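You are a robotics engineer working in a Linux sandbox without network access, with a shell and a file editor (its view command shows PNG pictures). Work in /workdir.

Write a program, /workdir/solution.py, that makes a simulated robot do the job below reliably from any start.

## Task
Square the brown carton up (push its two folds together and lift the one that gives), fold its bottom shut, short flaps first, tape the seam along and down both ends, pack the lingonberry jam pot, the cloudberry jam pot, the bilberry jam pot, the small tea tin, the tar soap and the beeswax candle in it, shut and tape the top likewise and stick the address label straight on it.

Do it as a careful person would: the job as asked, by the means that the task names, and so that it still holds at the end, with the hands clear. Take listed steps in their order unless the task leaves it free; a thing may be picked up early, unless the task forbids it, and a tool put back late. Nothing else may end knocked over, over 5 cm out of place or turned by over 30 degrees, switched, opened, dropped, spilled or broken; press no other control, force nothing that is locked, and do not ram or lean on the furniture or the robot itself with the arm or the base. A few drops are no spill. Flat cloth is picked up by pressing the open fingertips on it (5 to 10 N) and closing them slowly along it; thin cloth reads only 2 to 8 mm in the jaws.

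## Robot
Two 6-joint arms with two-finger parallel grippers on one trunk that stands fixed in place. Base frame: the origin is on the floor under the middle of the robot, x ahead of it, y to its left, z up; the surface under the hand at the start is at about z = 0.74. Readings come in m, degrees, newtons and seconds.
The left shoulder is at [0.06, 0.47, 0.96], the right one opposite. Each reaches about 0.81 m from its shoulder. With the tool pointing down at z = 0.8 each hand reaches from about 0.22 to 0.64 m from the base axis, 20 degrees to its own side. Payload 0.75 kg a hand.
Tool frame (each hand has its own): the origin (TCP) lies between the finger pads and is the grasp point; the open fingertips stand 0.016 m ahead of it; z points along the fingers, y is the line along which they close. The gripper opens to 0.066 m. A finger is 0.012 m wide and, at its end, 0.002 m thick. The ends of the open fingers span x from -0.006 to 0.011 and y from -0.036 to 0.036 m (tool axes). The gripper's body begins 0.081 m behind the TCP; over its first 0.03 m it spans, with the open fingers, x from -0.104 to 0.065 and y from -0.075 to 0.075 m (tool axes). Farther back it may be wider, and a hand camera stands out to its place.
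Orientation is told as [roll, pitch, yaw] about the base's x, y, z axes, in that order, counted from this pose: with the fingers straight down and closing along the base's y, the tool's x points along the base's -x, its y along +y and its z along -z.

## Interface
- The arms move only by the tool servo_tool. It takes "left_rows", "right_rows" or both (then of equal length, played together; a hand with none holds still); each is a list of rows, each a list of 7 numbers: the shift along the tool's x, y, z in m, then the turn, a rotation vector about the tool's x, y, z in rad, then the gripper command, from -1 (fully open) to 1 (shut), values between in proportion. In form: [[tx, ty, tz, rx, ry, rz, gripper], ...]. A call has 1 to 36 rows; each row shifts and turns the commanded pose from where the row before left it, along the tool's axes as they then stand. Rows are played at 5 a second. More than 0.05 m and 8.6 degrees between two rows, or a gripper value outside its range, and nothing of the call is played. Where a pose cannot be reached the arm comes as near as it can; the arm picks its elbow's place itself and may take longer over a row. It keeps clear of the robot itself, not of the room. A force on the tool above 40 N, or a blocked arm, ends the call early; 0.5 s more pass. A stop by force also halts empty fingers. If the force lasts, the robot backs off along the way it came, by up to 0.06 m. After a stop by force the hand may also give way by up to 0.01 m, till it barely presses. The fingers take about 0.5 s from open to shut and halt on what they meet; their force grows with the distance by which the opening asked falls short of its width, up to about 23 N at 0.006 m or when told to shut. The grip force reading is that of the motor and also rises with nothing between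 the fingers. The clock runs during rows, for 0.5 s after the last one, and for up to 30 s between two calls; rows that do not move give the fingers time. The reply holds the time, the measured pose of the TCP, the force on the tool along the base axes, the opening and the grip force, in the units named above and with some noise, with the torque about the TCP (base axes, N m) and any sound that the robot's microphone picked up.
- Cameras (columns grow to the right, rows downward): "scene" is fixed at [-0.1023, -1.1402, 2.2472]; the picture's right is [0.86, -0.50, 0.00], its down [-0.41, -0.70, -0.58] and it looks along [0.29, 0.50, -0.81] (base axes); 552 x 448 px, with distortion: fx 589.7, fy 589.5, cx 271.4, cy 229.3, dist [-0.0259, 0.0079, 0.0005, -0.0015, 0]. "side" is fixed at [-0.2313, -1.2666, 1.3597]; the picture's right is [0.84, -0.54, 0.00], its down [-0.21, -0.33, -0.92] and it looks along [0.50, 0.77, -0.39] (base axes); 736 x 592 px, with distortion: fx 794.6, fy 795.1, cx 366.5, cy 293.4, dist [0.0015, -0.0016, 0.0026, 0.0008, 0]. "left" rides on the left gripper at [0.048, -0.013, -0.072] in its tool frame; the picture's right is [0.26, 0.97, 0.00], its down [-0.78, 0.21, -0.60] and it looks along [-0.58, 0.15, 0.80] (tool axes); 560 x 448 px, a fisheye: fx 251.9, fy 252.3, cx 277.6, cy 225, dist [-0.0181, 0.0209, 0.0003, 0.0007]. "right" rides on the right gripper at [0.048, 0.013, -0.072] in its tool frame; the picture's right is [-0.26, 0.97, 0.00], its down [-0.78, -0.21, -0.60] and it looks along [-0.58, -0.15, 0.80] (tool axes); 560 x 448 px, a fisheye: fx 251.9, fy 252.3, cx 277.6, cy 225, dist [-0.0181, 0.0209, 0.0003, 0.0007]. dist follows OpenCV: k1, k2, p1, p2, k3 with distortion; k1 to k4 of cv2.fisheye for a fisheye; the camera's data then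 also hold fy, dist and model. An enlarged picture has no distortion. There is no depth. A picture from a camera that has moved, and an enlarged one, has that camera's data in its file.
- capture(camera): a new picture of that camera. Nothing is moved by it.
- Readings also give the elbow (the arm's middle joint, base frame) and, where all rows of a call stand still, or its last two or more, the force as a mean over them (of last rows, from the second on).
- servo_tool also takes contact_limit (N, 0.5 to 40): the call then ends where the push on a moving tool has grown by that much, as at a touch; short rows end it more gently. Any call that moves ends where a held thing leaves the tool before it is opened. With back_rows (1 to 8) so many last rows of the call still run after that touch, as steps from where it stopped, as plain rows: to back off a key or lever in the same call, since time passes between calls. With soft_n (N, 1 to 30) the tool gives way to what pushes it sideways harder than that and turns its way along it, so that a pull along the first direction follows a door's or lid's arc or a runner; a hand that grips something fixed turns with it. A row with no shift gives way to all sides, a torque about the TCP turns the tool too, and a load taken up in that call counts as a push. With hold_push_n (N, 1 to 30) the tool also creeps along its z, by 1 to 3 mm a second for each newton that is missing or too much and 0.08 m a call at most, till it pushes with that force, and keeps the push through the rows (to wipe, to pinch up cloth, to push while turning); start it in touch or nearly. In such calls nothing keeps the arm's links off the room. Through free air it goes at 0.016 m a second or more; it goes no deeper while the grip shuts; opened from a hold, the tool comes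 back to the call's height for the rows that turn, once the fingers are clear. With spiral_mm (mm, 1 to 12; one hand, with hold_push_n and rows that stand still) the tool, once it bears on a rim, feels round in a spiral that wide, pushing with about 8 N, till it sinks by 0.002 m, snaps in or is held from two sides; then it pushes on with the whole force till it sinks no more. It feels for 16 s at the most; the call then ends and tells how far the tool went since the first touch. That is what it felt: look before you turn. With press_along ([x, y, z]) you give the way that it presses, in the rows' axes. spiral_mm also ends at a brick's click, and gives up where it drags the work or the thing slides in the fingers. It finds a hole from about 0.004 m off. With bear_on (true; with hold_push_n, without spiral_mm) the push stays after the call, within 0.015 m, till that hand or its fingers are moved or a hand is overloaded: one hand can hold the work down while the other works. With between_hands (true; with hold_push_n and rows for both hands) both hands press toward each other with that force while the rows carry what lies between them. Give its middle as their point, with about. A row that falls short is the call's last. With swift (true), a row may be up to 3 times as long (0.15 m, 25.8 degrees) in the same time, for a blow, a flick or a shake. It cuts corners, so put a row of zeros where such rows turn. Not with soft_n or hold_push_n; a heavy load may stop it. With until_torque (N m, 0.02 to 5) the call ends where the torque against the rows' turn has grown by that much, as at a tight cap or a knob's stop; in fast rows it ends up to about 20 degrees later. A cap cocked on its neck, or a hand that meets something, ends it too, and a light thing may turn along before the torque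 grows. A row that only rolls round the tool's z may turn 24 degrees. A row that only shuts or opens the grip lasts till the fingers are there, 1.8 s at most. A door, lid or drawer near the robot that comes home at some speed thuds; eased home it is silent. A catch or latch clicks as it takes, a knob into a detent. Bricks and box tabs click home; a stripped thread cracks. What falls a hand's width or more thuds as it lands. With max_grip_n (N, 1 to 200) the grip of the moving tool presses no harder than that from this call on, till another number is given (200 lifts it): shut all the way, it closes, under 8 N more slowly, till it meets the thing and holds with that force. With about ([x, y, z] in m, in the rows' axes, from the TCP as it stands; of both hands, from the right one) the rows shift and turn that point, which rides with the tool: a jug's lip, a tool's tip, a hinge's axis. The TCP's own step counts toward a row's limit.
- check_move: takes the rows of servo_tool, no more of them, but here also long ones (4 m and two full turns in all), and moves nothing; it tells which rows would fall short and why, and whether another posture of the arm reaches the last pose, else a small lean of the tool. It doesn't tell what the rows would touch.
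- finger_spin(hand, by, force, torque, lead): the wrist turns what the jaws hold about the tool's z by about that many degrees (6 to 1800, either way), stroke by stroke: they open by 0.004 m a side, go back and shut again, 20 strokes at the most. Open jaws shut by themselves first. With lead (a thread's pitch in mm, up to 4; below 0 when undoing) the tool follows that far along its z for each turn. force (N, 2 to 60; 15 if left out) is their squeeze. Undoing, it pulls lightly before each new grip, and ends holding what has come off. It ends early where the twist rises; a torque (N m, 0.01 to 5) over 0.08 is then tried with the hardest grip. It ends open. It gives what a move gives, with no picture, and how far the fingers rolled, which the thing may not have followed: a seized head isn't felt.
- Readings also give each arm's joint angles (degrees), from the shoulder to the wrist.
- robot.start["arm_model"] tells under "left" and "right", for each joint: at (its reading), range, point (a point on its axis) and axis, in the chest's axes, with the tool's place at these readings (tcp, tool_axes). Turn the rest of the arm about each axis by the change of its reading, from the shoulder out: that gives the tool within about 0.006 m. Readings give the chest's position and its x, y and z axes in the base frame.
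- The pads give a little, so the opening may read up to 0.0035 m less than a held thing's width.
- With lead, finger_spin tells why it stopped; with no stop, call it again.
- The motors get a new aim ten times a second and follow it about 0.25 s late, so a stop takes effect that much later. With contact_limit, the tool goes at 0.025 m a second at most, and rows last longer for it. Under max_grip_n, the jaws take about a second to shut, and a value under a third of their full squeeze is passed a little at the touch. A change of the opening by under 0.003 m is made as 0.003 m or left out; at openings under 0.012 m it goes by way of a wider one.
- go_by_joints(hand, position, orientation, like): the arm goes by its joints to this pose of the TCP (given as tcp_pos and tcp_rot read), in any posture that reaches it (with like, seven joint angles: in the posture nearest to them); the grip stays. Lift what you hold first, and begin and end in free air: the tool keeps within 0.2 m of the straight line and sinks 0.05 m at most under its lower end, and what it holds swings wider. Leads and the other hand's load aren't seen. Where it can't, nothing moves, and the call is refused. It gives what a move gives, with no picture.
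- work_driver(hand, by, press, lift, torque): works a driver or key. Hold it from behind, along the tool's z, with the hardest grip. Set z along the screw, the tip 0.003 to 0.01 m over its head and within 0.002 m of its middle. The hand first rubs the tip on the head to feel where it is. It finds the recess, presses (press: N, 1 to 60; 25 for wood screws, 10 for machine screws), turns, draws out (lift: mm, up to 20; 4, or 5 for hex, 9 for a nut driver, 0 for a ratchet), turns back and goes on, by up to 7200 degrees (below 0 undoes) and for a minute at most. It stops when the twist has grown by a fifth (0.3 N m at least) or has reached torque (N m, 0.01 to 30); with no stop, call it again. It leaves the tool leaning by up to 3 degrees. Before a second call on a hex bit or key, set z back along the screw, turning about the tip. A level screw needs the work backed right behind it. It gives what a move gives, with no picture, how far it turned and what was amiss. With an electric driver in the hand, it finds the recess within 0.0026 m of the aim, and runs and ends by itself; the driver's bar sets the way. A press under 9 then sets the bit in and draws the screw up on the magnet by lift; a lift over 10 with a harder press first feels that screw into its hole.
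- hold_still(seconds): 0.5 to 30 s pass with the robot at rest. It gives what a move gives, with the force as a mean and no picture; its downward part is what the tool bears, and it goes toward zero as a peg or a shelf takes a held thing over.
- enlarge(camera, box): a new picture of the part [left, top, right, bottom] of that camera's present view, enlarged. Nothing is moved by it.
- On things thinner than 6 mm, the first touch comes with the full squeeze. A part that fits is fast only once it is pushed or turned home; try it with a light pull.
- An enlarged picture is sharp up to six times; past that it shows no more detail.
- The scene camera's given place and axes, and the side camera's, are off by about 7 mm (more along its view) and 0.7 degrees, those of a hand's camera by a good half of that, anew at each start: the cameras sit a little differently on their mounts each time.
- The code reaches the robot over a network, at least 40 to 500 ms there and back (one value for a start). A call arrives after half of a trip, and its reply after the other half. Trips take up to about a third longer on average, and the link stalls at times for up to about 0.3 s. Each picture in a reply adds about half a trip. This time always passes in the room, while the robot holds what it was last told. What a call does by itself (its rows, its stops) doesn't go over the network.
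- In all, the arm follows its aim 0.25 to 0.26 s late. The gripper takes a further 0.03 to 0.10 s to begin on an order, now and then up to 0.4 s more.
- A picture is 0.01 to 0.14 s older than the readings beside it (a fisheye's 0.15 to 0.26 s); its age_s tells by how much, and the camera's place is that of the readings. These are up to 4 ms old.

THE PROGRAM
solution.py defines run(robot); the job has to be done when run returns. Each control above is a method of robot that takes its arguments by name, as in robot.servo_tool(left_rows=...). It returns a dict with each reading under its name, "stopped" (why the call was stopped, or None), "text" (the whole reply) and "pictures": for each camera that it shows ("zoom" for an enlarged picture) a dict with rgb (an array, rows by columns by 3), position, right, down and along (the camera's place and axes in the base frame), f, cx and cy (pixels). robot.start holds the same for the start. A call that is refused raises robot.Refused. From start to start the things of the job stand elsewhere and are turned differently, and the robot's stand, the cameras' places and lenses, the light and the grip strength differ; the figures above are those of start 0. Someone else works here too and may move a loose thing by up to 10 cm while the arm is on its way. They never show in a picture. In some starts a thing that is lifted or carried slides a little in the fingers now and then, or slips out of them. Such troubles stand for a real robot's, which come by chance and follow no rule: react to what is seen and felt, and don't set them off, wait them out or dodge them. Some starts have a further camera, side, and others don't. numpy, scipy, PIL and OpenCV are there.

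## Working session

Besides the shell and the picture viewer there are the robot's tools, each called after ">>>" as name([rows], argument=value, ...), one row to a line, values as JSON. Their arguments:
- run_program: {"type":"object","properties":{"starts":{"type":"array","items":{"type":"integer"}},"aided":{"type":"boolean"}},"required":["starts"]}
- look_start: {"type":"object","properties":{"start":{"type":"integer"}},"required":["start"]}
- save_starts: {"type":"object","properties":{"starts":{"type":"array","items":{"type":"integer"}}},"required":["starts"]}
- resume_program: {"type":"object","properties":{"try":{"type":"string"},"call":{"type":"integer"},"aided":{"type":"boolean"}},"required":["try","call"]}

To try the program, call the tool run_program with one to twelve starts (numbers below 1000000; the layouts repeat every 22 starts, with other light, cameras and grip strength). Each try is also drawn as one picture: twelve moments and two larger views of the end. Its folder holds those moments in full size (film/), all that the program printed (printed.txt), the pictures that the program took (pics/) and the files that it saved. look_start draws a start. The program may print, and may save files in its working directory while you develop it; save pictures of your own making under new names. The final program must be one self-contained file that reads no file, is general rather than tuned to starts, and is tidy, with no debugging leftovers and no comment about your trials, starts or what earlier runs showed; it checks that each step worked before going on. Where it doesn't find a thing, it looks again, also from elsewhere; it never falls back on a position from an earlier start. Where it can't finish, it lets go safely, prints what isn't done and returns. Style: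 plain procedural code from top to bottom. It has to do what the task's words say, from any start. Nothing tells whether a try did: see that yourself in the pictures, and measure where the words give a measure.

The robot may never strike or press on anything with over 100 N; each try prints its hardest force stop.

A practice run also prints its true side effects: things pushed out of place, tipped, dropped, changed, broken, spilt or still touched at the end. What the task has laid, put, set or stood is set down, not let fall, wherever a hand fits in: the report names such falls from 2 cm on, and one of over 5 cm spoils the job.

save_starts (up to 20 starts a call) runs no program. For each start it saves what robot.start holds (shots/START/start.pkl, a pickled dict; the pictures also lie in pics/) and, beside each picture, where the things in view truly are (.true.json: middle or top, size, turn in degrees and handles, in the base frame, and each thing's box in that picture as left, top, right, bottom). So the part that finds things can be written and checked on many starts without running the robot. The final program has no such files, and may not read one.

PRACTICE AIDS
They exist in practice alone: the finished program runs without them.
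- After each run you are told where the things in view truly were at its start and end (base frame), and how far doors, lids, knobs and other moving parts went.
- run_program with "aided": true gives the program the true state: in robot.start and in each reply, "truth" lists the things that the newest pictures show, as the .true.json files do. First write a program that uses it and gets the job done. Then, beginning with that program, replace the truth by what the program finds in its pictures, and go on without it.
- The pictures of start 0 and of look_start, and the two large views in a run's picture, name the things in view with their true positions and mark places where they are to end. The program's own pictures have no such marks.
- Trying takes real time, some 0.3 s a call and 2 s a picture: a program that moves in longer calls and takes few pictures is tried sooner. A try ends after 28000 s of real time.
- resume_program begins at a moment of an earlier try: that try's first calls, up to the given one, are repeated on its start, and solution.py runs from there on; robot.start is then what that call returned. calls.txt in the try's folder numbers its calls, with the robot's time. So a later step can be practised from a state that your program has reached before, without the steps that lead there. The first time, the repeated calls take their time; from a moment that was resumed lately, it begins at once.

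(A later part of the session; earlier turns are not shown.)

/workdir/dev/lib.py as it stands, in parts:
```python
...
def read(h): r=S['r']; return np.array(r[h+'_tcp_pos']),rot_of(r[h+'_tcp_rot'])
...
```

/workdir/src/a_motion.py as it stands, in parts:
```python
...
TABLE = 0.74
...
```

```bash
cd /workdir && cat src/c_goods.py
```

```text
# ---------------------------------------------------------------- handling the goods

GOODS = {  # height and width in the fingers
    'lingonberry jam pot': (0.063, 0.048), 'cloudberry jam pot': (0.063, 0.048), 'bilberry jam pot': (0.063, 0.048),
    'small tea tin': (0.068, 0.05), 'tar soap': (0.026, 0.044), 'beeswax candle': (0.058, 0.042)}
SOAP = 'tar soap'


def hand_outline():
    """Points on the open hand, in the tool's axes."""
    points = []
    for z, x0, x1, y in ((0.016, -0.005, 0.009, 0.036), (-0.005, -0.011, 0.015, 0.045), (-0.026, -0.018, 0.022, 0.054),
                         (-0.047, -0.025, 0.028, 0.062)):
        points += [(x, s * y, z) for x in (x0, x1) for s in (-1, 1)]
    points += [(x, y, z) for x in (-0.035, 0.027) for y in np.linspace(-0.075, 0.075, 5) for z in (-0.068, -0.1)]
    for x, z in ((0.065, -0.066), (0.065, -0.088), (-0.064, -0.113), (-0.102, -0.096), (-0.112, -0.13)):
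        points += [(x, y, z) for y in (-0.023, 0.023)]
    points += [(x, y, z) for x, y in ((0.032, 0), (-0.032, 0), (0, 0.032), (0, -0.032)) for z in (-0.13, -0.17, -0.21)]
    return np.array(points)


HAND_OUTLINE = hand_outline()


def block(centre, az, length, width, rounding, height):
    """An upright block: half its length and width, grown by rounding."""
    return vec(centre[0], centre[1], az, length, width, rounding, TABLE + height)


def good_block(name):
    centre, az = S['goods'][name]
    height, width = GOODS[name]
    return block(centre, az, 0.033, 0.022, 0, height) if name == SOAP else block(centre, 0, 0, 0, width / 2, height)


def obstacles(but=None):
    gun, gun_az = S['gun']
    label, label_az = S['label']
    blocks = [good_block(name) for name in S['goods'] if name != but]
    blocks += [block(gun + 0.033 * heading(gun_az), 0, 0, 0, 0.056, 0.058), block(gun, gun_az, 0.155, 0.04, 0, 0.05),
               block(label + 0.026 * heading(label_az), label_az, 0.06, 0.06, 0, 0.076),
               block(label, label_az, 0.057, 0.038, 0, 0.076), block(vec(-0.13, 0), 0, 0.3, 0.7, 0, 0.093)]
    blocks += [block(S['sheet'][0] + (0.2 + 0.5 * h) * heading(S['sheet'][1]), S['sheet'][1], 0.2, 0.22, 0, h + 0.04)
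               for h in np.arange(0, 0.3, 0.04)]
    if 'box' in S:
        return blocks + [block(*S['box'], LONG + 0.005, SHORT + 0.005, 0, LOW + FLAP)]
    O, az = S['carton']
    return blocks + [block(O + 0.075 * heading(az), az, 0.182, 0.123, 0, 0.014)]


def clearance(points, blocks):
    """How far each point is from the nearest block."""
    B = np.array(blocks)
    d = points[:, None, :2] - B[:, :2]
    cos, sin = np.cos(np.radians(B[:, 2])), np.sin(np.radians(B[:, 2]))
    u, v = np.abs(d[..., 0] * cos + d[..., 1] * sin) - B[:, 3], np.abs(d[..., 1] * cos - d[..., 0] * sin) - B[:, 4]
    flat = np.hypot(np.maximum(u, 0), np.maximum(v, 0)) + np.minimum(np.maximum(u, v), 0) - B[:, 5]
    return np.maximum(flat, points[:, None, 2] - B[:, 6]).min(axis=1)


def room_for(pose, blocks):
    return clearance(HAND_OUTLINE @ pose[1].T + pose[0], blocks).min()


def grasps(hand, name, centre, az, tilt, depth):
    """The ways to hold a good that stands at a place, best first."""
    blocks, found = obstacles(but=name), []
    for a in (az, az + 180) if name == SOAP and az is not None else range(-180, 180, 15):
        pose = (centre + (GOODS[name][0] - depth) * Z, pointing(a, 90 - tilt))
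        easy = min(max(ease(reach, q) for q in qs) for reach, qs in (postures(hand, *raised(pose, h)) for h in (0, 0.1)))
        room = room_for(pose, blocks) if easy > 2 else 0
        if room > 0.007:
            found.append((min(room, 0.035) + 0.0005 * min(easy, 25), pose))
    return sorted(found, key=lambda g: -g[0])


def carry_path(name, first, last):
    """The lowest clear way from one grasp to another."""
    blocks = obstacles(but=name)
    for height in (0.03, 0.06, 0.1, 0.2):
        path = [raised(first, height), *between(raised(first, height), raised(last, height), 12)]
        feet = np.array([p * vec(1, 1, 0) + (TABLE + height + 0.015) * Z for p, R in path[2:-2]])
        if clearance(feet, blocks).min() > 0.03 and min(room_for(pose, blocks) for pose in path[2:-2]) > 0.02:
            break
    return [first, path[0], path[6], path[-1], last]


def plan_shift(name, spots, usable=lambda centre, az: True):
    """A hand and a path that take a good to the first of the spots that will do."""
    centre, az = S['goods'][name]
    picks = {(h, t): grasps(h, name, centre, az, t, 0.012)[:4] for t in (0, 15, 30) for h in HANDS}
    for spot in spots:
        plans = []
        for (hand, tilt), options in picks.items():
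            puts = grasps(hand, name, spot, None, tilt, 0.012) if options else []
            plans += [(min(a[0], b[0]) + 0.2 * max(a[0], b[0]) - 0.0003 * tilt - 0.001 * steps_for(a[1], b[1], 1, 20), hand, a[1], b[1])
                      for a in options for b in puts]
        for _, hand, first, last in sorted(plans, key=lambda plan: -plan[0])[:25]:
            if usable(spot, azimuth(last[1][:, 1]) - 90):
                path = carry_path(name, first, last)
                if best_posture(hand, [raised(first, 0.12)] + path)[0] > 1:
                    return hand, path
    return None


def park(hand):
    """Take a hand out of the other one's way."""
    pose = (SHOULDER[hand] + vec(0.3, -0.15 if hand == 'left' else 0.0, 0.1), STRAIGHT_DOWN, OPEN)
    if np.linalg.norm(tool(hand)[0] - pose[0]) > 0.03:
        travel(hand, pose)


def pick_up(hand, name, path):
    """Look at a good from close by and grip it. Tells whether it is in the hand."""
    park('left' if hand == 'right' else 'right')
    before, before_az = S['goods'][name]
    p, R = path[0]
    travel(hand, (p * vec(1, 1, 0) + 0.97 * Z, R, OPEN), *path)
    go(hand, (p + 0.07 * Z, R))
    find_good(hand, name)
    centre, az = S['goods'].get(name, (None, None))
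    if centre is None or np.linalg.norm(centre - before) > 0.03 or (name == SOAP and abs(wrap(az - before_az, 180)) > 20):
        lift_off(hand)
        return False
    pose = (p + centre - before, turn(Z, wrap(az - before_az, 180) if name == SOAP else 0) @ R)
    go(hand, raised(pose, 0.04))
    trim(hand)
    go(hand, pose, speed=0.08)
    set_grip(hand, SHUT, rest=5)
    if abs(gap(hand) - GOODS[name][1]) < 0.007:
        return True
    set_grip(hand, OPEN)
    lift_off(hand)
    return False


def holding(hand, name):
    return abs(gap(hand) - GOODS[name][1]) < 0.007


def shift_good(name, spots, usable=lambda centre, az: True):
    """Try to set a good down at another spot on the table."""
    plan = plan_shift(name, spots, usable)
    if plan is None:
        raise GiveUp(f'no way to move the {name}')
    hand, path = plan
    if not pick_up(hand, name, path):
        return
    put = path[-1]
    if go(hand, *path[1:-1], raised(put, 0.02), speed=0.13) and holding(hand, name):
        trim(hand)
        go(hand, put, speed=0.05)
        S['goods'][name] = (put[0] * vec(1, 1, 0) + TABLE * Z, azimuth(put[1][:, 1]) - 90)
    set_grip(hand, OPEN, rest=3)
    lift_off(hand, 0.07)
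    find_good(hand, name)
    lift_off(hand, 0.1)


def free_spots(name, keep_out=()):
    """The places on the table where a good could stand with room for the fingers."""
    spots = S['table']
    spots = spots[clearance(spots, obstacles(but=name)) > 0.052]
    return spots[clearance(spots, keep_out) > 0.028] if len(keep_out) else spots


def work_area():
    """What the hands and the carton sweep over till the box is packed."""
    (O, az), (P, pop_az), (W, box_az) = S['carton'], S['pop place'], S['box place']
    zones = [block(O + s * (P - O) + 0.075 * heading(az + s * wrap(pop_az - az)), az + s * wrap(pop_az - az), 0.19, 0.13, 0, 1)
             for s in np.linspace(0.2, 1, 5)]
    zones += [block(P + 0.055 * heading(pop_az), pop_az, 0.325, 0.085, 0, 1), block(W, box_az, LONG + 0.04, SHORT + 0.05, 0, 1),
              block(W - 0.07 * heading(box_az + 90), box_az, 0.085, 0.32, 0, 1)]
    return zones


def clear_work_area():
    for _ in range(14):
        zones = work_area()
        blocking = [name for name, (centre, _) in S['goods'].items() if clearance(centre[None], zones)[0] < 0.018]
        if not blocking:
            return
        for name in sorted(blocking, key=lambda n: -S['goods'][n][0][1]):
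            spots = free_spots(name, zones)
            room = np.minimum(clearance(spots, obstacles(but=name)), 0.08)
            order = np.argsort(np.linalg.norm(spots - S['goods'][name][0], axis=1) - 3 * room)
            spots = spots[np.r_[order[:6], order[6::6]]]
            if plan_shift(name, spots):
                shift_good(name, spots)
                break
        else:
            break
    raise GiveUp('the goods could not be moved out of the way')


# ---------------------------------------------------------------- packing

SLOTS = dict(zip(GOODS, ((1, -1), (-1, -1), (1, 1), (-1, 1), (0, -1), (0, 1))))  # along and across the box


def packing_hold(name):
    """The lean that lifts the hand's camera bracket over the flaps, and how deep the fingers reach down the good."""
    return (28, -0.004) if name == SOAP else (12, 0.003)


def plan_packing(name, centre, az):
    """The right hand's path that takes a good into its slot. The hand rolls to reach into the corners."""
    c, box_az = S['box']
    e, f = axes_of(box_az)
    (along, across), (tilt, depth) = SLOTS[name], packing_hold(name)
    hold = GOODS[name][0] - depth
    level = pointing(box_az + 90 * across, 90 - tilt)
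    R = turn(f, -20 * along) @ level
    slot = c + 0.048 * along * e + 0.034 * across * f + (0.022 + 0.94 * hold if along else 0.013 + hold) * Z
    entry = slot * vec(1, 1, 0) - 0.008 * across * f - 0.008 * along * e + (TABLE + LOW + FLAP + 0.025 + hold) * Z
    for _, first in grasps('right', name, centre, az, tilt, depth)[:8]:
        top = (first[0] * vec(1, 1, 0) + entry[2] * Z, first[1])
        a0 = azimuth(first[1][:, 1]) - 90
        for swing in sorted(wrap(box_az + 90 * across - a0) + vec(0, -360, 360), key=abs)[:2]:
            way = [(top[0] + s * (entry - top[0]), pointing(a0 + s * swing, 90 - tilt)) for s in (0.25, 0.5, 0.75, 1)]
            path = [first, top, *way, (entry, R), (entry * vec(1, 1, 0) + (slot[2] + 0.03) * Z, R), (slot, R)]
            if best_posture('right', path)[0] > 1:
                return path
    return None


def pack_good(name, path):
    if not pick_up('right', name, path):
        return
    if go('right', *path[1:-2], speed=0.15) and holding('right', name):
        trim('right', free=Z)
        go('right', path[-2], speed=0.1)
        trim('right')
        go('right', path[-1], speed=0.05)
        set_grip('right', grip_for(GOODS[name][1] + 0.01), rest=3)
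        peek(LOW)
        go('right', path[-2], raised(path[-3], 0.02), speed=0.1)
        del S['goods'][name]
    set_grip('right', OPEN, rest=0)


def pack():
    for name in GOODS:
        for _ in range(6):
            if name not in S['goods']:
                break
            path = plan_packing(name, *S['goods'][name])
            if path:
                pack_good(name, path)
                find_box(LOW, 'packing')
                continue
            spots = free_spots(name, [block(*S['box'], LONG + 0.05, SHORT + 0.08, 0, 1)])
            spots = spots[np.argsort(np.linalg.norm(spots[:, :2] - vec(0.34, 0.03), axis=1))[:40]]
            shift_good(name, spots, lambda centre, az: plan_packing(name, centre, az) is not None)
        else:
            raise GiveUp(f'the {name} is not packed')


def choose_places():
    """Where the carton is popped open and where the box stands: within both arms' reach and clear of the gun."""
    edge, gun_y = S['table'][:, 0].min() - 0.035, S['gun'][0][1]
    S['pop place'] = (vec(max(0.43, edge + 0.15), max(-0.22, gun_y + 0.39), TABLE), -84.0)
    S['box place'] = (vec(np.clip(edge + 0.115, 0.365, 0.41), -0.16, TABLE), -12.0)
```

```bash
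cd /workdir && cat src/d_carton.py
```

```text
# ---------------------------------------------------------------- squaring the carton up

LONG, SHORT, FLAP = 0.107, 0.0765, 0.075  # half length, half width, a flap's depth
HIGH, LOW = 0.172, 0.099  # the upper creases over the table: standing on open flaps, standing on its bottom


def axes_of(az):
    return heading(az), heading(az + 90)


def tip_at(point, R, grip=OPEN):
    return point - 0.016 * R[:, 2], R, grip


def tip(hand):
    p, R = tool(hand)
    return p + 0.016 * R[:, 2]


def raised(pose, by):
    return (pose[0] + by * Z, *pose[1:])


def lift_off(hand, by=0.1):
    shift(hand, by * Z)


def drag_flat_carton(goal, goal_az):
    """Press the open fingertips on the flat carton's middle and slide it toward a place."""
    O, az = S['carton']
    start, end = O + 0.075 * heading(az), goal + 0.075 * heading(goal_az)
    swing = float(np.clip(wrap(goal_az - az), -50, 50))
    paths = [[tip_at(start + 0.08 * Z, pointing(a)), tip_at(start + 0.012 * Z, pointing(a)),
              tip_at(end + 0.012 * Z, pointing(a + swing))] for a in az + vec(90, 0, -90, 180)]
    above, first, last = max(paths, key=lambda path: min(best_posture('right', path)[0], 20))
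    travel('right', above, first, last)
    go('right', raised(first, 0.018))
    trim('right')
    go('right', raised(first, -0.004), speed=0.05)
    shift('right', 0 * Z, hold_push_n=6, rest=5)
    go('right', raised(last, -0.004), hold_push_n=6, speed=0.07, rate=20, rest=3)
    lift_off('right')


def fold_pose(O, az, angle, squeeze):
    """The right fingers' sides on the free fold, with the side walls at an angle to the table."""
    ex, a = heading(az), np.radians(angle)
    R = pointing(az + 180, 90 + np.interp(angle, [12, 50, 70, 90, 125, 150], [-13, 4, 15, 38, 38, 25]))
    return O + 0.106 * ex + 0.005 * Z + (0.15 - squeeze) * (np.cos(a) * ex + np.sin(a) * Z) + 0.009 * R[:, 0], R, OPEN


def set_stop(O, az, pitch):
    """Stand the left fingertips on the table beside the left fold."""
    stop = tip_at(O - 0.122 * heading(az), pointing(az, pitch))
    travel('left', raised(stop, 0.1), stop)
    go('left', raised(stop, 0.03))
    trim('left')
    go('left', raised(stop, 0.001), speed=0.05)


def pop_open():
    """Push the two folds together and lift the right one till the carton gives."""
    O, az = S['carton']
    ex, R = heading(az), pointing(az + 180, 77)
    start = tip_at(O + 0.277 * ex, R)
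    set_stop(O, az, 55)
    stop, rest_bias = tip('left') * vec(1, 1, 0), S['bias']['left']
    travel('right', raised(start, 0.1), start, fold_pose(O, az, 90, 0), fold_pose(O, az, 135, 0))
    go('right', raised(start, 0.025))
    trim('right')
    go('right', raised(start, -0.006), speed=0.05)
    stop[2] = tip('right')[2]

    def toward(length, rise):
        return tip_at(stop + length * (np.cos(np.radians(rise)) * ex + np.sin(np.radians(rise)) * Z), R)

    go('right', raised(toward(0.399, 0), 0.006), raised(toward(0.35, 0), 0.005), speed=0.05)
    flat = np.linalg.norm(tip('right') - tip('left'))
    go('right', toward(0.345, 5), toward(0.34, 11), speed=0.05)
    for length in (0.33, 0.32, 0.31, 0.3, 0.29):
        trim('left', free=Z)
        if not move(left=[S['aim']['left']], right=[toward(length, 12)], speed=0.04, rest=2):
            break
        if np.linalg.norm(tip('right') - tip('left')) < flat - 0.007:
            break
    O = tip('left') * vec(1, 1, 0) + TABLE * Z + 0.109 * ex
    S['bias']['left'], S['carton'] = rest_bias, (O, az)
    move(left=[tip_at(O - 0.107 * ex + 0.003 * Z, pointing(az, 44))],
         right=[fold_pose(O, az, a, 0.005) for a in (38, 45, 52)], speed=0.06)


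def fold_over():
    """Fold the walls well past square, so that they spring back to it."""
    O, az = S['carton']
    go('right', *[fold_pose(O, az, a, 0.003) for a in range(55, 86, 5)],
       fold_pose(O, az, 90, 0.01), fold_pose(O, az, 94, 0.016), speed=0.06)
    shift('left', 0.06 * Z - 0.13 * heading(az), 0.16 * Z - 0.15 * heading(az))
    go('right', *[fold_pose(O, az, a, 0.014) for a in range(95, 121, 5)],
       *[fold_pose(O, az, a, 0.01) for a in (125, 130, 135, 138)], speed=0.06, rest=25)
    go('right', *[fold_pose(O, az, a, 0.002) for a in range(135, 80, -10)], speed=0.07, rest=0)
    shift('right', 0.02 * (Z + heading(az)), 0.08 * (Z + heading(az)))


def stand_up(c, box_az):
    """Pinch the upper wall of the lying tube through its bottom end and stand the tube bottom up."""
    O, az = S['carton']
    ex, ey = axes_of(az)
    a = np.radians(S['wall angle'])
    pinch = (O + 0.153 * (np.cos(a) * ex + np.sin(a) * Z) + 0.002 * Z - 0.052 * ey, pointing(az + 90, 0, 90))
    before = (pinch[0] - 0.105 * ey + 0.012 * Z, pointing(az + 90, 8, 90), OPEN)
    put = (c - SHORT * heading(box_az + 90) + (HIGH + 0.003) * Z, pointing(box_az))
    carry = [raised(pinch, 0.11), (put[0] + vec(0.05, -0.05, 0.1), pointing(az + 90, 90, 90)), raised(put, 0.04)]
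    travel('right', raised(before, 0.08), before, pinch, *carry, put)
    go('right', before)
    trim('right')
    go('right', (pinch[0] - 0.06 * ey, pinch[1]), pinch, speed=0.08)
    set_grip('right', SHUT)
    held = go('right', *carry, speed=0.1, rate=30)
    if held:
        trim('right', free=Z)
        go('right', raised(put, -0.004), speed=0.04)
    set_grip('right', -0.2)
    lift_off('right', 0.14)
    S['box'] = (c, box_az)


# ---------------------------------------------------------------- shutting the flaps

LOWER_TIP, UPPER_TIP, UNDER_TIP = vec(0.002, 0.036, 0.016), vec(0.002, -0.035, 0.016), vec(-0.004, 0, 0.016)


def sloping(direction, degrees):
    return np.cos(np.radians(degrees)) * direction + np.sin(np.radians(degrees)) * Z


def on_flap(crease, inward, angle, r):
    """The point r from the crease on the outside of a flap that is folded in by angle."""
    return crease + r * sloping(inward, 90 - angle) + 0.002 * np.sin(np.radians(angle)) * sloping(inward, 180 - angle)


def far_flap_pose(crease, inward, angle, lift):
    """The lower finger draws the far short flap toward the robot."""
    R = pointing(azimuth(-inward), np.interp(angle, [60, 105], [36, 64]), 90)
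    point = on_flap(crease, inward, angle, np.interp(angle, [25, 55], [FLAP, 0.058]))
    return point - np.interp(angle, [15, 50], [0.018, 0]) * sloping(inward, 13) + lift * Z - R @ LOWER_TIP, R, OPEN


def near_flap_pose(crease, inward, angle, lift):
    """The lower finger's back lies on the near short flap's edge."""
    pitch = np.interp(angle, [45, 60, 75], [12, 30, 44])
    R = turn(inward, np.interp(angle, [30, 70], [0, 16])) @ pointing(azimuth(inward), pitch, 90)
    over = np.interp(angle, [0, 40], [0.035, 0.048]) * sloping(inward, 21 - pitch)
    return on_flap(crease, inward, angle, FLAP) + over + lift * Z - R @ LOWER_TIP, R, OPEN


def short_flaps_pose(crease, inward, angle, lift):
    """The upper fingertip presses the far short flap while the lower finger keeps the near one down."""
    R = turn(-inward, 16) @ pointing(azimuth(-inward), np.interp(angle - lift * 1000, [35, 60, 90], [45, 50, 60]), 90)
    return on_flap(crease, inward, angle, 0.048) + lift * Z - R @ UPPER_TIP, R, OPEN


def long_flap_pose(crease, inward, angle, lift, over, yaw=0):
    """The shut fingers lie on a long flap's edge and reach over it."""
    d, pitch = turn(Z, yaw) @ inward, np.interp(angle, [55, 90], [10, 26])
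    R = pointing(azimuth(d), pitch, 180)
    over = over / (d @ inward) * sloping(d, 20 - pitch)
    return on_flap(crease, inward, angle, FLAP) + over + lift * Z - R @ UNDER_TIP, R, SHUT


def lid_pose(height, along, over, lift):
    """The left fingertips press the shut flaps, over beyond the seam."""
    c, az = S['box']
    R = pointing(az - 80, np.interp(lift, [0, 0.04], [25, 21]), 180)
    return c + along * heading(az) + over * heading(az - 80) + (height + lift) * Z - R @ UNDER_TIP, R, SHUT


def fold_far_flap(height):
    c, az = S['box']
    e, f = axes_of(az)
    crease = c + LONG * e + 0.012 * f + (height - 0.004) * Z
    steps = [(0, 0.06), (0, 0.015)] + [(a, -0.007) for a in range(0, 101, 10)] + [(80, 0), (60, 0.005), (55, 0.06)]
    path = [far_flap_pose(crease, -e, *step) for step in steps]
    travel('right', *path)
    go('right', path[1])
    go('right', *path[2:-3], speed=0.04)
    go('right', *path[-3:], speed=0.07)


def fold_near_and_left_flaps(height):
    """The right hand holds both short flaps down till the left long flap lies over them."""
    c, az = S['box']
    e, f = axes_of(az)
    near, far = (c + s * LONG * e + 0.012 * f + (height - 0.004) * Z for s in (-1, 1))

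    def left(angle, lift, over=0.017):
        crease = c + SHORT * f + np.interp(angle, [40, 85], [0.075, -0.06]) * e + height * Z
        return long_flap_pose(crease, -f, angle, lift, over, np.interp(angle, [45, 90], [2, 10]))

    long_path = [left(0, 0.06), left(0, 0.015)] + [left(a, -0.007) for a in (0, 10, 20, 30, 35, 45, 55, 65, 75, 85, 90)]
    travel('left', (long_path[0][0] + 0.08 * f, *long_path[0][1:]), *long_path)
    path = [near_flap_pose(near, e, *step) for step in [(0, 0.06), (0, 0.015)] + [(a, -0.007) for a in range(0, 71, 10)]]
    path += [short_flaps_pose(far, -e, *step) for step in ((55, 0.02), (55, 0), (70, -0.003), (80, -0.005), (90, -0.005))]
    travel('right', *path)
    go('right', path[1])
    go('right', *path[2:], speed=0.04)
    peek(height)
    go('left', *long_path[:2])
    go('left', *long_path[2:7], speed=0.03)
    shift('right', 0.04 * Z - 0.008 * f, speed=0.05, rest=0)
    shift('right', 0.09 * Z - 0.025 * f, 0.12 * Z - 0.145 * f, rest=0)
    peek(height)
    go('left', *long_path[7:], lid_pose(height, -0.06, -0.025, -0.012), speed=0.05)


def fold_right_flap(height):
    """Fold the last flap and hand both long flaps over to the left fingertips."""
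    c, az = S['box']
    e, f = axes_of(az)
    crease = c - SHORT * f + 0.06 * e + height * Z
    steps = [(0, 0.06), (0, 0.015)] + [(a, -0.007) for a in range(0, 91, 10)]
    path = [long_flap_pose(crease, f, *step, 0.025) for step in steps]
    travel('right', (path[0][0] - 0.04 * f, *path[0][1:]), *path)
    go('right', *path[:2])
    go('right', *path[2:], speed=0.04)
    peek(height)
    go('left', lid_pose(height, -0.06, -0.025, 0.035), lid_pose(height, -0.065, 0.02, 0.035), lid_pose(height, -0.065, 0.02, 0.015))
    go('left', lid_pose(height, -0.065, 0.02, -0.015), speed=0.04)
    shift('right', 0.06 * Z, 0.12 * Z - 0.1 * f)


def shut_flaps(height):
    find_box(height, 'open')
    fold_far_flap(height)
    find_box(height, 'far')
    fold_near_and_left_flaps(height)
    find_box(height, 'left')
    fold_right_flap(height)
    find_box(height, 'held')
```

```bash
cd /workdir && cat src/e_tape.py src/f_flip.py
```

```text
# ---------------------------------------------------------------- taping

GUN_GRIP, GUN_ROLLER = vec(-0.054, -0.0175, -0.008), vec(0.1485, -0.0505, 0.006)  # in the gun's axes, from its middle
GUN_HEIGHT = 0.029
GUN_IN_HAND = pointing(0, 49, 180)  # the gun swivels in the fingers till its handle rests on the gripper


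def gun_grasp(pitch, twist=0):
    middle, az = S['gun']
    return middle + GUN_HEIGHT * Z + turn(Z, az) @ GUN_GRIP, pointing(az + twist, pitch, 180)


def easiest_gun_path(pitch, extra=()):
    """The way down to the gun's handle, turned as little as the wrist allows."""
    paths = [[raised(gun_grasp(pitch, t), h) for h in (0.16, 0.08, 0)] for t in (0, -2, 2, -4, 4, -6, 6, -8, 8)]
    return max(paths, key=lambda path: min(best_posture('right', path)[0], 1))


def take_gun():
    path = easiest_gun_path(85)
    travel('right', (*path[0], OPEN), *path[1:])
    find_gun()
    path = easiest_gun_path(85)
    go('right', raised(path[2], 0.05))
    trim('right')
    go('right', path[2], speed=0.08)
    set_grip('right', SHUT, rest=5)
    go('right', raised(path[2], 0.1), speed=0.05, rest=0)
    go('right', raised(path[2], 0.24), speed=0.1)


def swing_gun(pose):
    """Carry the gun to a pose by turning the wrist's joints evenly, which keeps the gun hanging."""
    start, q0 = S['aim']['right'], joints('right')
    q1 = min(postures('right', *pose[:2])[1], key=lambda q: abs(q[4] - q0[4]))
    w0, w1 = (p - WRIST_TO_TCP * R[:, 2] for p, R, *_ in (start, pose))
    ways = []
    for s in np.linspace(0.1, 1, 10):
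        w, q = w0 + s * (w1 - w0), q0 + s * (q1 - q0)
        arm = postures('right', w - WRIST_TO_TCP * Z, STRAIGHT_DOWN)[1][0]
        R = turn(Z, arm[0]) @ turn(Y, arm[1] + arm[2] - 90) @ turn(X, q[3]) @ turn(Y, q[4]) @ turn(X, q[5]) @ np.c_[-Z, Y, X]
        ways.append((w + WRIST_TO_TCP * R[:, 2], R))
    return go('right', *ways[:-1], pose, speed=0.15, rate=32)


def put_gun_back():
    path = easiest_gun_path(75)
    swing_gun(raised(path[2], 0.22))
    go('right', path[1], speed=0.08)
    trim('right', free=Z)
    go('right', raised(path[2], 0.01), speed=0.05)
    set_grip('right', OPEN)
    lift_off('right', 0.15)


def roller_pose(height, along, up, lean, across=0.0):
    """The hand's pose that has the roller's middle at a place over the seam, with the gun leaning back by lean."""
    c, az = S['box']
    e, f = axes_of(az)
    x, y = sloping(e, lean - 90), sloping(e, lean)
    G = np.c_[x, y, np.cross(x, y)]
    roller = c + along * e + (across + S['roller offset']) * f + (height + 0.002 + up) * Z
    return roller + G @ (GUN_GRIP - GUN_ROLLER), G @ GUN_IN_HAND


def roller_place(height):
    """Where the readings put the roller: along the seam and over the top."""
    p, R = tool('right')
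    d = p + R @ GUN_IN_HAND.T @ (GUN_ROLLER - GUN_GRIP) - S['box'][0]
    return d @ heading(S['box'][1]), d[2] - height - 0.002


def settle_gun(pose, times=2, speed=0.05):
    for _ in range(times):
        if go('right', pose, speed=speed, rate=20):
            trim('right')


def ripped():
    """How often tape was heard to come off the roll since the last asking."""
    count, S['heard'] = S['heard'].count('rip'), ''
    return count


def press_on_wall(height, side, up, lean):
    """Push the roller against an end wall, a little farther each time, till the tape takes."""
    e = heading(S['box'][1])
    ripped()
    for depth in np.arange(0, 0.046, 0.005):
        if not go('right', roller_pose(height, side * (LONG + 0.014 - depth), up, lean), speed=0.03):
            return False
        if ripped():
            return True
        trim('right', free=e, gain=0.6)
    return False


def roll_along(height, to, push):
    """Roll over the top with a steady push."""
    p, R = S['aim']['right']
    way = (to - roller_place(height)[0]) * heading(S['box'][1])
    go('right', (p + way, R), hold_push_n=push, press_along=(R.T @ -Z).tolist(), speed=0.04)
    return ripped()


def tape_seam(height):
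    S['roller offset'] = 0.0
    go('left', lid_pose(height, -0.065, 0.02, -0.025))
    take_gun()
    swing_gun(roller_pose(height, 0.06, 0.07, 10, across=-0.2))
    go('right', roller_pose(height, 0.06, 0.07, 10))
    settle_gun(roller_pose(height, 0.03, 0.035, 10))
    centre_roller(height)
    settle_gun(roller_pose(height, 0.14, 0.035, 20))
    centre_roller(height)
    settle_gun(roller_pose(height, 0.14, -0.012, 20))
    log('far wall', press_on_wall(height, 1, -0.012, 20))
    peek(height)
    go('right', roller_pose(height, LONG + 0.002, 0.004, 15), roller_pose(height, LONG - 0.005, 0.012, 10), speed=0.03, rate=15)
    log('top', roll_along(height, 0.01, 4))
    peek(height)
    go('left', lid_pose(height, -0.065, 0.02, 0.04), lid_pose(height, -0.04, -0.052, 0.04), lid_pose(height, -0.04, -0.052, 0.012))
    go('left', lid_pose(height, -0.04, -0.052, -0.025), speed=0.04)
    log('top', roll_along(height, -LONG, 3))
    peek(height)
    go('right', roller_pose(height, -LONG, 0.05, 10), speed=0.05)
    settle_gun(roller_pose(height, -0.14, 0.03, 62))
    centre_roller(height)
    settle_gun(roller_pose(height, -0.14, -0.018, 62))
    log('near wall', press_on_wall(height, -1, -0.018, 62))
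    peek(height)
    go('right', roller_pose(height, -0.12, -0.035, 62), roller_pose(height, -0.122, -0.04, 35), speed=0.04, rate=20)
    log('cut', S['heard'])
    go('right', roller_pose(height, -0.15, -0.03, 25), roller_pose(height, -0.15, 0.06, 15), speed=0.06, rate=20)
    shift('left', 0.07 * Z, 0.12 * Z + 0.1 * heading(S['box'][1] + 90))
    go('right', roller_pose(height, -0.05, 0.07, 10, across=-0.2))
    put_gun_back()
    peek(height)
# ---------------------------------------------------------------- turning the box over

def turn_over(aside):
    """Squeeze the long walls between the fingertips of both hands and roll them by half a turn."""
    c, az = S['box']
    f = heading(az + 90)

    def pose(hand, out, shifted, angle):
        side = 1 if hand == 'left' else -1
        R = turn(f, angle) @ pointing(az - 90 * side, 6 * np.cos(np.radians(angle)), 180)
        point = c + 0.117 * Z + shifted + side * (SHORT + 0.002 + out) * f
        return point - R @ vec(0.002, 0, 0.016), R, SHUT if hand == 'left' else OPEN

    def both(steps, trimmed=True, **options):
        done = move(*[[pose(h, outs[i], *rest) for outs, *rest in steps] for i, h in enumerate(HANDS)], **options)
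        for hand in HANDS if done and trimmed else ():
            trim(hand, free=f if min(steps[-1][0]) < 0 else None, gain=0.8)
        return done

    squeeze, level, up = (-0.002, -0.022), 0 * Z, 0.1 * Z - aside * f
    down = up - 0.147 * Z
    for hand in HANDS:
        travel(hand, pose(hand, 0.05, 0.1 * Z, 0), pose(hand, 0, level, 0), *[pose(hand, 0, up, a) for a in (0, 90, 180, 205)])
    both([((0.02, 0.03), 0.03 * Z, 0), ((0.015, 0.02), level, 0)])
    both([((0.015, -0.008), level, 0)], trimmed=False, speed=0.03)
    both([(squeeze, level, 0)], speed=0.03)
    done = both([(squeeze, 0.1 * Z, 0)], speed=0.06) and both([(squeeze, up, 0)], speed=0.06)
    for angles in ((15, 30, 45), (60, 75, 90), (105, 120, 135), (150, 165, 180), (195, 205, 190, 180)):
        done = done and both([(squeeze, up, a) for a in angles], rate=30)
        peek(0.15)
    done = done and both([(squeeze, down + 0.03 * Z, 180)], speed=0.06)
    done = done and both([(squeeze, down, 180)], trimmed=False, speed=0.04)
    for hand in HANDS:
        S['bias'][hand] = S['bias'][hand] * 0.5
    for out in (0.025 * f, 0.035 * f + 0.03 * Z, 0.02 * f + 0.14 * Z):
        move(*[[(S['aim'][h][0] + side * (out @ f) * f + out[2] * Z, S['aim'][h][1])] for h, side in zip(HANDS, (1, -1))],
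             speed=0.08, rest=0)
    S['box'] = (c - aside * f, az)


def set_box(c, az, height):
    """Pinch the open box's right wall from above and slide the box to a place."""
    def pinch(centre, box_az):
        return centre - SHORT * heading(box_az + 90) + (height + 0.003) * Z, pointing(box_az), OPEN

    first, last = pinch(*S['box']), pinch(c, az)
    travel('right', raised(first, 0.13), first, last)
    go('right', raised(first, 0.1))
    trim('right')
    go('right', first, speed=0.08)
    set_grip('right', SHUT)
    go('right', last[:2], speed=0.06, rate=20)
    trim('right', free=Z)
    go('right', last[:2])
    set_grip('right', -0.2)
    lift_off('right', 0.13)
    S['box'] = (c, az)
```

```bash
cd /workdir && cat dev/aid.py dev/x.py dev/mk.py dev/dry.py
```

```text
# ================= development wrapper (not part of the final program)
import pickle, json, time, sys, traceback
DEV = {'n': 0, 'T': {}}
def log(*a):
    with open('log.txt', 'a') as f: print(*a, file=f)
_call = call
def call(name, **args):
    DEV['n'] += 1
    try: r = _call(name, **args)
    except Exception as e:
        log(f"[{DEV['n']}] {name} REFUSED", e); raise
    if r.get('truth'):
        DEV['last'] = {t['name'].replace('brown carton ', ''): t for t in r['truth']}; DEV['T'].update(DEV['last'])
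    for c, p in r.get('pictures', {}).items():
        f = f"p{DEV['n']:03d}_{DEV.get('stage')}_{args.get('camera')}"
        cv2.imwrite(f + '.png', p['rgb'][..., ::-1])
        d = {k: (v.tolist() if hasattr(v, 'tolist') else v) for k, v in p.items() if k != 'rgb'}
        d['truth'] = r.get('truth'); d['now'] = {k: np.asarray(v).tolist() for k, v in S['now'].items() if k.startswith(HANDS)}
        json.dump(d, open(f + '.json', 'w'))
    extra = [l[:150] for l in r['text'].split('\n') if not l.startswith(('t:', 'left_', 'right_', 'chest', 'left joints allow', 'right joints allow', 'stops so far'))]
    if extra and name not in ('capture', 'enlarge'): log(f"[{DEV['n']}] !!", extra)
    return r
def show(h, tag=''):
    r = S['now']; p, R = tool(h); a = S['aim'][h]
    log(f"[{DEV['n']}] t{r['t']:.0f} {tag} {h[0]} p", p.round(3), 'e', ((p - a[0]) * 1000).round().astype(int), np.degrees(rotvec_of(R @ a[1].T)).round().astype(int), 'b', (S['bias'][h][:3] * 1000).round().astype(int),
        'F', np.round(r[h + '_force']).astype(int), 'gap %.0f' % (gap(h) * 1000), 'j', joints(h).round().astype(int))
def where():
    return '/'.join(f'{f.name}:{f.lineno}' for f in traceback.extract_stack()[:-2] if f.name not in ('go', 'shift', 'set_grip', '<lambda>'))[-34:].split('/')[-1]
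_move, _travel = move, travel
def move(left=None, right=None, **k):
    for h, w in zip(HANDS, (left, right)):
        if w:
            e = ease_along(h, joints(h), [S['aim'][h]] + list(w))
            if e < 0: log('   LOW EASE %.0f' % e, h, where())
    ok = _move(left, right, **k)
    for h, w in zip(HANDS, (left, right)):
        if w: show(h, where())
    return ok
def travel(h, *ways):
    e = best_posture(h, ways)[0]
    if e < 0: log('   LOW EASE (travel) %.0f' % e, h, where())
    _travel(h, *ways); show(h, 'T ' + where())
def snap(P, size=0.4, cams=('side',)):
    for c in cams:
        if c not in DEV['cams']: c = 'scene'
        p = DEV['cams'][c]; d = np.asarray(P) - p['position']; z = d @ p['along']
        u = p['cx'] + p['f'] * (d @ p['right']) / z; v = p['cy'] + p['f'] * (d @ p['down']) / z; k = p['f'] * size / z / 2
        W, H = (736, 592) if c == 'side' else (552, 448)
        u, v = np.clip(u, 20, W - 20), np.clip(v, 20, H - 20)
        call('enlarge', camera=c, box=[int(max(0, u - k * 1.2)), int(max(0, v - k)), int(min(W, u + k * 1.2)), int(min(H, v + k))])
    T = DEV.get('last', {}); b = T.get('brown carton', {})
    log('  @%d' % DEV['n'], ' '.join(''.join(w[0] for w in k.split()[:2]).replace('bw', 'K').replace('lw', 'L').replace('rw', 'R') + '=%.0f' % t['now'] for k, t in sorted(T.items()) if 'now' in t), b.get('centre'), b.get('yaw'), b.get('tilt'))
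def run(robot):
    begin(robot)
    if RESUME:
        s, d = pickle.loads(RESUME); S.update(s); DEV.update(d)
    else:
        DEV['cams'] = {k: {a: b for a, b in v.items() if a != 'rgb'} for k, v in robot.start['pictures'].items()}
        DEV['T'] = {t['name'].replace('brown carton ', ''): t for t in robot.start.get('truth') or []}
    for name in STAGES:
        DEV['stage'] = name.split('(')[0]; log('==== ', name, DEV['n'], 't%.0f' % S['now']['t'], time.strftime('%H:%M:%S'))
        try: eval(name if '(' in name else name + '()')
        except GiveUp as e:
            log('GAVE UP', e); print('GAVE UP', name, e); break
        except Exception:
            log(traceback.format_exc()); print(traceback.format_exc()[-600:]); break
        s = {k: v for k, v in S.items() if k != 'robot'}; s['now'] = {k: v for k, v in s['now'].items() if k != 'pictures'}
        pickle.dump((s, DEV), open(f"state_{DEV['n']}.pk", 'wb'))
    log('==== end', DEV['n'], 't%.0f' % S['now']['t'], time.strftime('%H:%M:%S'))
OFFS={0:(0,-.035),1:(0,0),2:(-.05,.03),3:(0,0),4:(-.02,.08),5:(-.045,-.04),6:(.0,.13),7:(-.045,-.09),8:(0,0),9:(.03,.1),10:(.03,-.07),11:(0,.15),12:(.05,.15),13:(0,-.1),14:(.01,.1),15:(.02,-.1),16:(.04,.04),17:(-.02,.07),18:(.05,.15),19:(-.01,.02),20:(-.02,.02),21:(-.01,-.03)}
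def flat(t): return vec(*t['centre'][:2],TABLE)
def peek(height): snap(S['box'][0]+height*Z,0.4)
SURVEY=(('left',0.34,0.28,90),('left',0.42,0.18,72),('left',0.33,0.04,90),('right',0.34,-0.8,90),('right',0.42,-0.62,72),('right',0.34,-0.5,90),('right',0.42,-0.27,72),('right',0.34,-0.17,90))
def survey():
    for h,x,y,pitch in SURVEY:
        travel(h,(vec(x,y,1.05),pointing(0,pitch))); call('capture',camera=h)
    park('left'); park('right'); call('capture',camera='scene')
    T=DEV['T']
    if 'red tape gun' not in T or 'brown carton' not in T:
        for y in (-0.7,-0.55,-0.3,-0.15): snap(vec(0.48,y,0.77),0.25)
    S['goods']={n:(flat(T[n]),T[n]['yaw']) for n in GOODS}
    S['gun']=(flat(T['red tape gun']),T['red tape gun']['yaw']); S['label']=(flat(T['address label']),T['address label']['yaw']+90)
    S['carton']=(flat(T['brown carton']),T['brown carton']['yaw'])
    dx=np.clip(S['label'][0][0]-0.605,-.05,.05); dy=np.clip((S['label'][0][1]+0.02+S['gun'][0][1]+0.66)/2,-.1,.15)
    S['sheet']=(vec(0.7+dx,-0.36+dy,TABLE),0.)
    S['table']=np.array([(x,y,TABLE) for x in np.arange(0.25+dx+0.035,0.72,0.015) for y in np.arange(-0.9+dy,0.29+dy-0.035,0.015)])
    choose_places(); log('places',S['pop place'],S['box place'],'gun',S['gun'],'carton',S['carton'])
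def find_good(hand,name):
    call('capture',camera=hand)
    if name not in DEV['last']: snap(S['goods'][name][0]+0.03*Z,0.15)
    t=DEV['T'][name]; log('  ',name,t['centre'],t['yaw'],'tilt',t.get('tilt'),name in DEV['last']); S['goods'][name]=(flat(t),t['yaw'])
def find_gun():
    call('capture',camera='right')
    if 'red tape gun' not in DEV['last']: snap(S['gun'][0],0.2)
    t=DEV['T']['red tape gun']; S['gun']=(flat(t),t['yaw']); log('   gun',t['centre'],t['yaw'],t['tilt'])
def look_at(hand,target,az,pitch,distance):
    R=pointing(az,pitch); travel(hand,(target-distance*R[:,2],R,OPEN)); return call('capture',camera=hand)
def find_carton():
    O,az=S['carton']; m=O+0.075*heading(az)
    travel('right',(vec(m[0]-0.02,m[1],1.03),pointing(0),OPEN)); call('capture',camera='right'); call('capture',camera='scene'); snap(O,0.4)
    t=DEV['T']['brown carton']; S['carton']=(flat(t),t['yaw']); log('   carton',S['carton'])
def find_tube():
    O,az=S['carton']; look_at('right',O+0.08*Z,az+140,45,0.28); call('capture',camera='scene'); snap(O+0.07*Z,0.4)
    t=DEV['T']['brown carton']; S['carton']=(flat(t),t['yaw']); S['wall angle']=DEV['T']['right wall']['now']
def find_box(height,state):
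    c,az=S['box']; P=c+(height-0.01)*Z
    if state in('open','taped'): look_at('left',P,az-90,52,0.26)
    if state!='packing': look_at('right',P,az+90,52,0.26)
    else: call('capture',camera='right')
    if state in('left','held'): call('capture',camera='left')
    if state!='packing': call('capture',camera='scene')
    snap(P,0.4); T=DEV['T']; t=T['brown carton']; k=T['back wall']
    c=(flat(t)+flat(k))/2; az=wrap(t['yaw'],180); S['box']=(c,az); log('   box',state,c.round(3),az)
def centre_roller(height):
    call('capture',camera='left'); c,az=S['box']; a,b=roller_place(height); snap(c+a*heading(az)+(height+0.07)*Z,0.3,('scene','side'))
    t=DEV['last'].get('red tape gun')
    if t:
        y=(vec(*t['centre'])-c)@heading(az+90)-0.1415*np.cos(np.radians(t['tilt'])); S['roller offset']-=y
        log('   true lateral %.0f tilt %d -> offset %.0f'%(y*1000,t['tilt'],S['roller offset']*1000))
def place_carton():
    for _ in range(5):
        find_carton(); (O,az),(P,paz)=S['carton'],S['pop place']
        if np.linalg.norm(O-P)<0.02 and abs(wrap(az-paz))<8: return
        drag_flat_carton(P,paz)
    raise GiveUp('drag')
def sq():
    pop_open(); snap(S['carton'][0],0.4); fold_over(); find_tube()
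def st(): stand_up(*S['box place'])
def flip():
    find_box(HIGH,'taped'); c,az=S['box']; turn_over(float(np.clip(c[1]-S['gun'][0][1]-0.42,-0.03,0.08))); find_box(LOW,'open')
def rebox():
    (c,az),(W,waz)=S['box'],S['box place']
    if np.linalg.norm(c-W)>0.02 or abs(az-waz)>6: park('left'); set_box(W,waz,LOW); find_box(LOW,'open')
# mk.py 'stage;stage' [run call] : builds solution.py = src/*.py + dev/aid.py + dev/x.py ; mk.py final : src only
import sys,glob
src='\n\n'.join(open(f).read() for f in sorted(glob.glob('/workdir/src/*.py')))
if sys.argv[1]!='final':
    res=None
    if len(sys.argv)>2:
        f,=glob.glob(f'/workdir/runs/{sys.argv[2]}*/state_{sys.argv[3]}.pk'); res=open(f,'rb').read(); print(f)
    src+=open('/workdir/dev/aid.py').read()+'\n'+open('/workdir/dev/x.py').read()+f"\nSTAGES={sys.argv[1].split(';')!r}\nRESUME={res!r}\n"
open('/workdir/solution.py','w').write(src)
# dry run of solution.py with an ideal robot (no physics): catches code errors and joint limits
import sys,os,numpy as np,tempfile,pickle,time
sys.path.insert(0,'/workdir/dev'); import geo
src=open('/workdir/solution.py').read(); os.chdir(tempfile.mkdtemp())
for start in sys.argv[1:] or ['11']:
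    G={}; exec(src,G); S=G['S']; out=[]
    class Robot:
        class Refused(Exception): pass
        def __init__(s):
            s.start=pickle.load(open(f'/workdir/shots/{start}/start.pkl','rb')); T=geo.truth(start)
            if 'brown carton' not in T:
                t=T['brown carton inside']; T['brown carton']=dict(name='brown carton',yaw=t['yaw'],centre=np.array(t['top'])+0.042*G['heading'](t['yaw']+90))
            T.setdefault('red tape gun',dict(name='red tape gun',centre=[0.48,T['address label']['centre'][1]-0.66,0.77],yaw=float(np.random.RandomState(int(start)).uniform(-25,25))))
            s.start['truth']=list(T.values()); s.poses=[]
        def reply(s): return dict(S['now'],text='t:',stopped=None,pictures={},truth=None)
        def put(s,r,h,p,R,q):
            r[h+'_tcp_pos']=p; r[h+'_tcp_rot']=G['Rotation'].from_matrix(R@G['STRAIGHT_DOWN']).as_euler('xyz',degrees=True); r[h+'_joint angles']=np.insert(q*G['JOINT_SIGN'][h],2,0)
        def servo_tool(s,left_rows=None,right_rows=None,**k):
            r=s.reply()
            for h,rows in (('left',left_rows),('right',right_rows)):
                if rows:
                    p,R=G['tool'](h); q=G['joints'](h)
                    for w in rows:
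                        assert np.linalg.norm(w[:3])<=0.0501 and np.degrees(np.linalg.norm(w[3:6]))<=8.61 and abs(w[6])<=1
                        p=p+R@w[:3]; R=R@G['spin'](w[3:6]); q=min((q+G['wrap'](o-q) for o in G['postures'](h,p,R)[1]),key=lambda o:np.abs(o-q).sum())
                    s.put(r,h,p,R,q); r['t']=r['t']+0.2*len(rows)/(2 if left_rows and right_rows else 1); r[h+'_finger_gap']=0.047 if w[6]>0 else 0.066
            r['t']+=0.8
            return r
        def go_by_joints(s,hand,position,orientation,like):
            r=s.reply(); r[hand+'_tcp_pos']=position; r[hand+'_tcp_rot']=orientation; r[hand+'_joint angles']=like; r['t']+=2.5; return r
        def __getattr__(s,n): return lambda **k: s.reply()
    exec('''
def snap(*a,**k): pass
def find_good(h,n): pass
def find_gun(): pass
def find_carton(): pass
def find_tube():
    O,az=S['carton']; look_at('right',O+0.08*Z,az+140,45,0.28); S['wall angle']=87
def find_box(height,state):
    c,az=S['box']; P=c+(height-0.01)*Z
    if state in('open','taped'): look_at('left',P,az-90,52,0.26)
    if state!='packing': look_at('right',P,az+90,52,0.26)
def centre_roller(h): pass
_drag=drag_flat_carton
def drag_flat_carton(P,az):
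    _drag(P,az); S['carton']=(P,S['carton'][1]+np.clip(az-S['carton'][1],-50,50))
_sg=shift_good
def shift_good(n,*a):
    b=S['goods'][n][0]; _sg(n,*a); log('MOVE',n[:5],b[:2].round(2),S['goods'][n][0][:2].round(2))
''',G)
    if os.path.exists('/workdir/dev/dryx.py'): exec(open('/workdir/dev/dryx.py').read(),G)
    G['log']=lambda *a: out.append(' '.join(map(str,a)))
    t0=time.time(); G['run'](Robot())
    keep=[l.strip() for l in out if os.environ.get('V') or any(w in l for w in('LOW','GAVE','Trace','MOVE','== end'))]
    print(start,'cpu %.0f'%(time.time()-t0),('\n' if os.environ.get('V') else ' | ').join(keep))
```

```bash
cd /workdir && python3 - <<'E'
import re
s=open('src/c_goods.py').read()
s=s.replace("0.365, 0.41), -0.16, TABLE), -12.0)","0.365, 0.41), -0.12, TABLE), -2.0)")
open('src/c_goods.py','w').write(s)
E
python3 dev/mk.py "$(cat dev/ALL)" && python3 dev/dry.py 11 13 0 1 3 4 5 6 2>&1 | cut -c1-900; cat dev/scan.py
```

```text
GAVE UP pack no way to move the lingonberry jam pot
11 cpu 2 MOVE cloud [0.36 0.08] [0.32 0.27] | MOVE beesw [0.45 0.04] [0.41 0.27] | GAVE UP no way to move the lingonberry jam pot | ==== end 201 t404 20:01:32
GAVE UP pack no way to move the lingonberry jam pot
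13 cpu 35 MOVE cloud [0.39 0.06] [0.5  0.14] | MOVE beesw [0.32 0.06] [0.59 0.1 ] | MOVE bilbe [0.5  0.04] [0.53 0.04] | MOVE lingo [ 0.5  -0.06] [ 0.63 -0.25] | LOW EASE -4 right lift_off:508 | MOVE tar s [ 0.39 -0.23] [ 0.63 -0.34] | MOVE small [ 0.55 -0.23] [ 0.63 -0.46] | GAVE UP no way to move the lingonberry jam pot | ==== end 244 t500 20:02:07
0 cpu 76 MOVE tar s [0.33 0.11] [0.35 0.16] | MOVE cloud [0.44 0.08] [0.49 0.1 ] | MOVE lingo [ 0.49 -0.04] [0.59 0.1 ] | MOVE beesw [ 0.39 -0.05] [0.46 0.2 ] | MOVE bilbe [ 0.55 -0.18] [ 0.62 -0.19] | MOVE small [ 0.43 -0.2 ] [ 0.31 -0.55] | LOW EASE (travel) -3 left pick_up:336 | LOW EASE -3 left pick_up:337 | MOVE lingo [0.59 0.1 ] [0.29 0.07] | MOVE cloud [0.49 0.1 ] [0.29 0.07] | MOVE bilbe [ 0.62 -0.19] [0.29 0.07] | MOVE tar s [0.35 0.16] [0.34 0.07] | MOVE beesw [0.46 0.2 ] [0.29 0.07] | ====  shut_flaps(LOW) 368 t768 20:03:22 | ====  tape_seam(LOW) 400 t842 20:03:22 | ==== end 456 t966 20:03:23
GAVE UP pack no way to move the lingonberry jam pot
1 cpu 32 MOVE tar s [0.36 0.08] [0.47 0.16] | MOVE bilbe [0.49 0.05] [0.53 0.08] | MOVE beesw [ 0.44 -0.02] [0.6  0.16] | MOVE small [ 0.41 -0.1 ] [ 0.63 -0.14] | MOVE lingo [ 0.5  -0.12] [ 0.63 -0.23] | GAVE UP no way to move the lingonberry jam pot | ==== end 234 t478 20:03:55
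GAVE UP pack no way to move the lingonberry jam pot
3 cpu 36 MOVE beesw [0.29 0.02] [0.29 0.17] | MOVE cloud [ 0.37 -0.  ] [0.39 0.17] | MOVE bilbe [ 0.46 -0.09] [ 0.63 -0.29] | MOVE small [ 0.3  -0.12] [0.53 0.08] | GAVE UP no way to move the lingonberry jam pot | ==== end 225 t461 20:04:30
GAVE UP clear_work_area the goods could not be moved out of the way
4 cpu 0 MOVE lingo [0.43 0.05] [0.58 0.18] | MOVE beesw [ 0.42 -0.06] [ 0.59 -0.11] | GAVE UP the goods could not be moved out of the way | ==== end 40 t66 20:04:31
GAVE UP clear_work_area the goods could not be moved out of the way
5 cpu 2 MOVE beesw [ 0.27 -0.02] [0.25 0.05] | MOVE small [ 0.36 -0.08] [0.49 0.11] | MOVE bilbe [ 0.24 -0.09] [ 0.24 -0.28] | MOVE lingo [ 0.46 -0.16] [0.28 0.17] | MOVE cloud [ 0.56 -0.16] [ 0.59 -0.16] | GAVE UP the goods could not be moved out of the way | ==== end 70 t122 20:04:33
GAVE UP pack no way to move the lingonberry jam pot
6 cpu 1 MOVE beesw [0.32 0.1 ] [0.33 0.16] | LOW EASE (travel) -3 left pick_up:336 | LOW EASE -3 left pick_up:337 | LOW EASE -3 left lift_off:508 | MOVE lingo [0.52 0.02] [0.54 0.03] | GAVE UP no way to move the lingonberry jam pot | ==== end 189 t388 20:04:34
import sys,re,numpy as np,io,contextlib,os
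src=open('/workdir/dev/dry.py').read()
os.system("cd /workdir; python3 dev/mk.py 'survey;fake;st;shut_flaps(HIGH);tape_seam(HIGH);flip;fake;shut_flaps(LOW);tape_seam(LOW)' >/dev/null")
import itertools
for x,y,az in itertools.product(*eval(sys.argv[1])):
    open('/workdir/dev/dryx.py','w').write(f'''
def fake():
    S['box place']=S['box']=(vec({x},{y},TABLE),{az}.); S['carton']=(vec(0.44,-0.2,TABLE),-84.); S['wall angle']=87
def move(left=None,right=None,**k):
    for h,w in zip(HANDS,(left,right)):
        if w: note(h,ease_along(h,joints(h),[S['aim'][h]]+list(w)))
    return _move(left,right,**k)
def travel(h,*w): note(h,best_posture(h,w)[0]); _travel(h,*w)
EZ={{}}
def note(h,e):
    n=[f.name for f in traceback.extract_stack() if f.name not in('go','shift','set_grip','note','move','travel','both','settle_gun','lift_off')][-1]
    k=n[:13]+':'+h[0]+DEV['stage'][:0]; EZ[k]=min(EZ.get(k,99),e)
''')
    sys.argv[1:]=[sys.argv[1]]; a=sys.argv[:]; sys.argv=['x','1']; G={}
    with contextlib.redirect_stdout(io.StringIO()): exec(src,G)
    sys.argv=a; print(x,y,az,' '.join(f'{k}={v:.0f}' for k,v in G['G']['EZ'].items() if v<6))
os.remove('/workdir/dev/dryx.py')
```

```bash
cd /workdir && ls runs | tail -12; ls runs/069*/ | head -50; ls v | tail -20
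```

```text
064_start11
065_start11
066_start11
067_start11
068_start11
069_start11
070_start0
070_start12
070_start13
070_start2
070_start5
070_start7
calls.txt
film
film.png
p267_side.json
p267_side.png
p278_scene.json
p278_scene.png
p281_right.json
p281_right.png
p292_side.json
p292_side.png
p303_scene.json
p303_scene.png
p306_right.json
p306_right.png
p317_side.json
p317_side.png
p328_scene.json
p328_scene.png
p331_right.json
p331_right.png
p342_side.json
p342_side.png
pics
printed.txt
solution.py
state.pk
a.png
b.png
```

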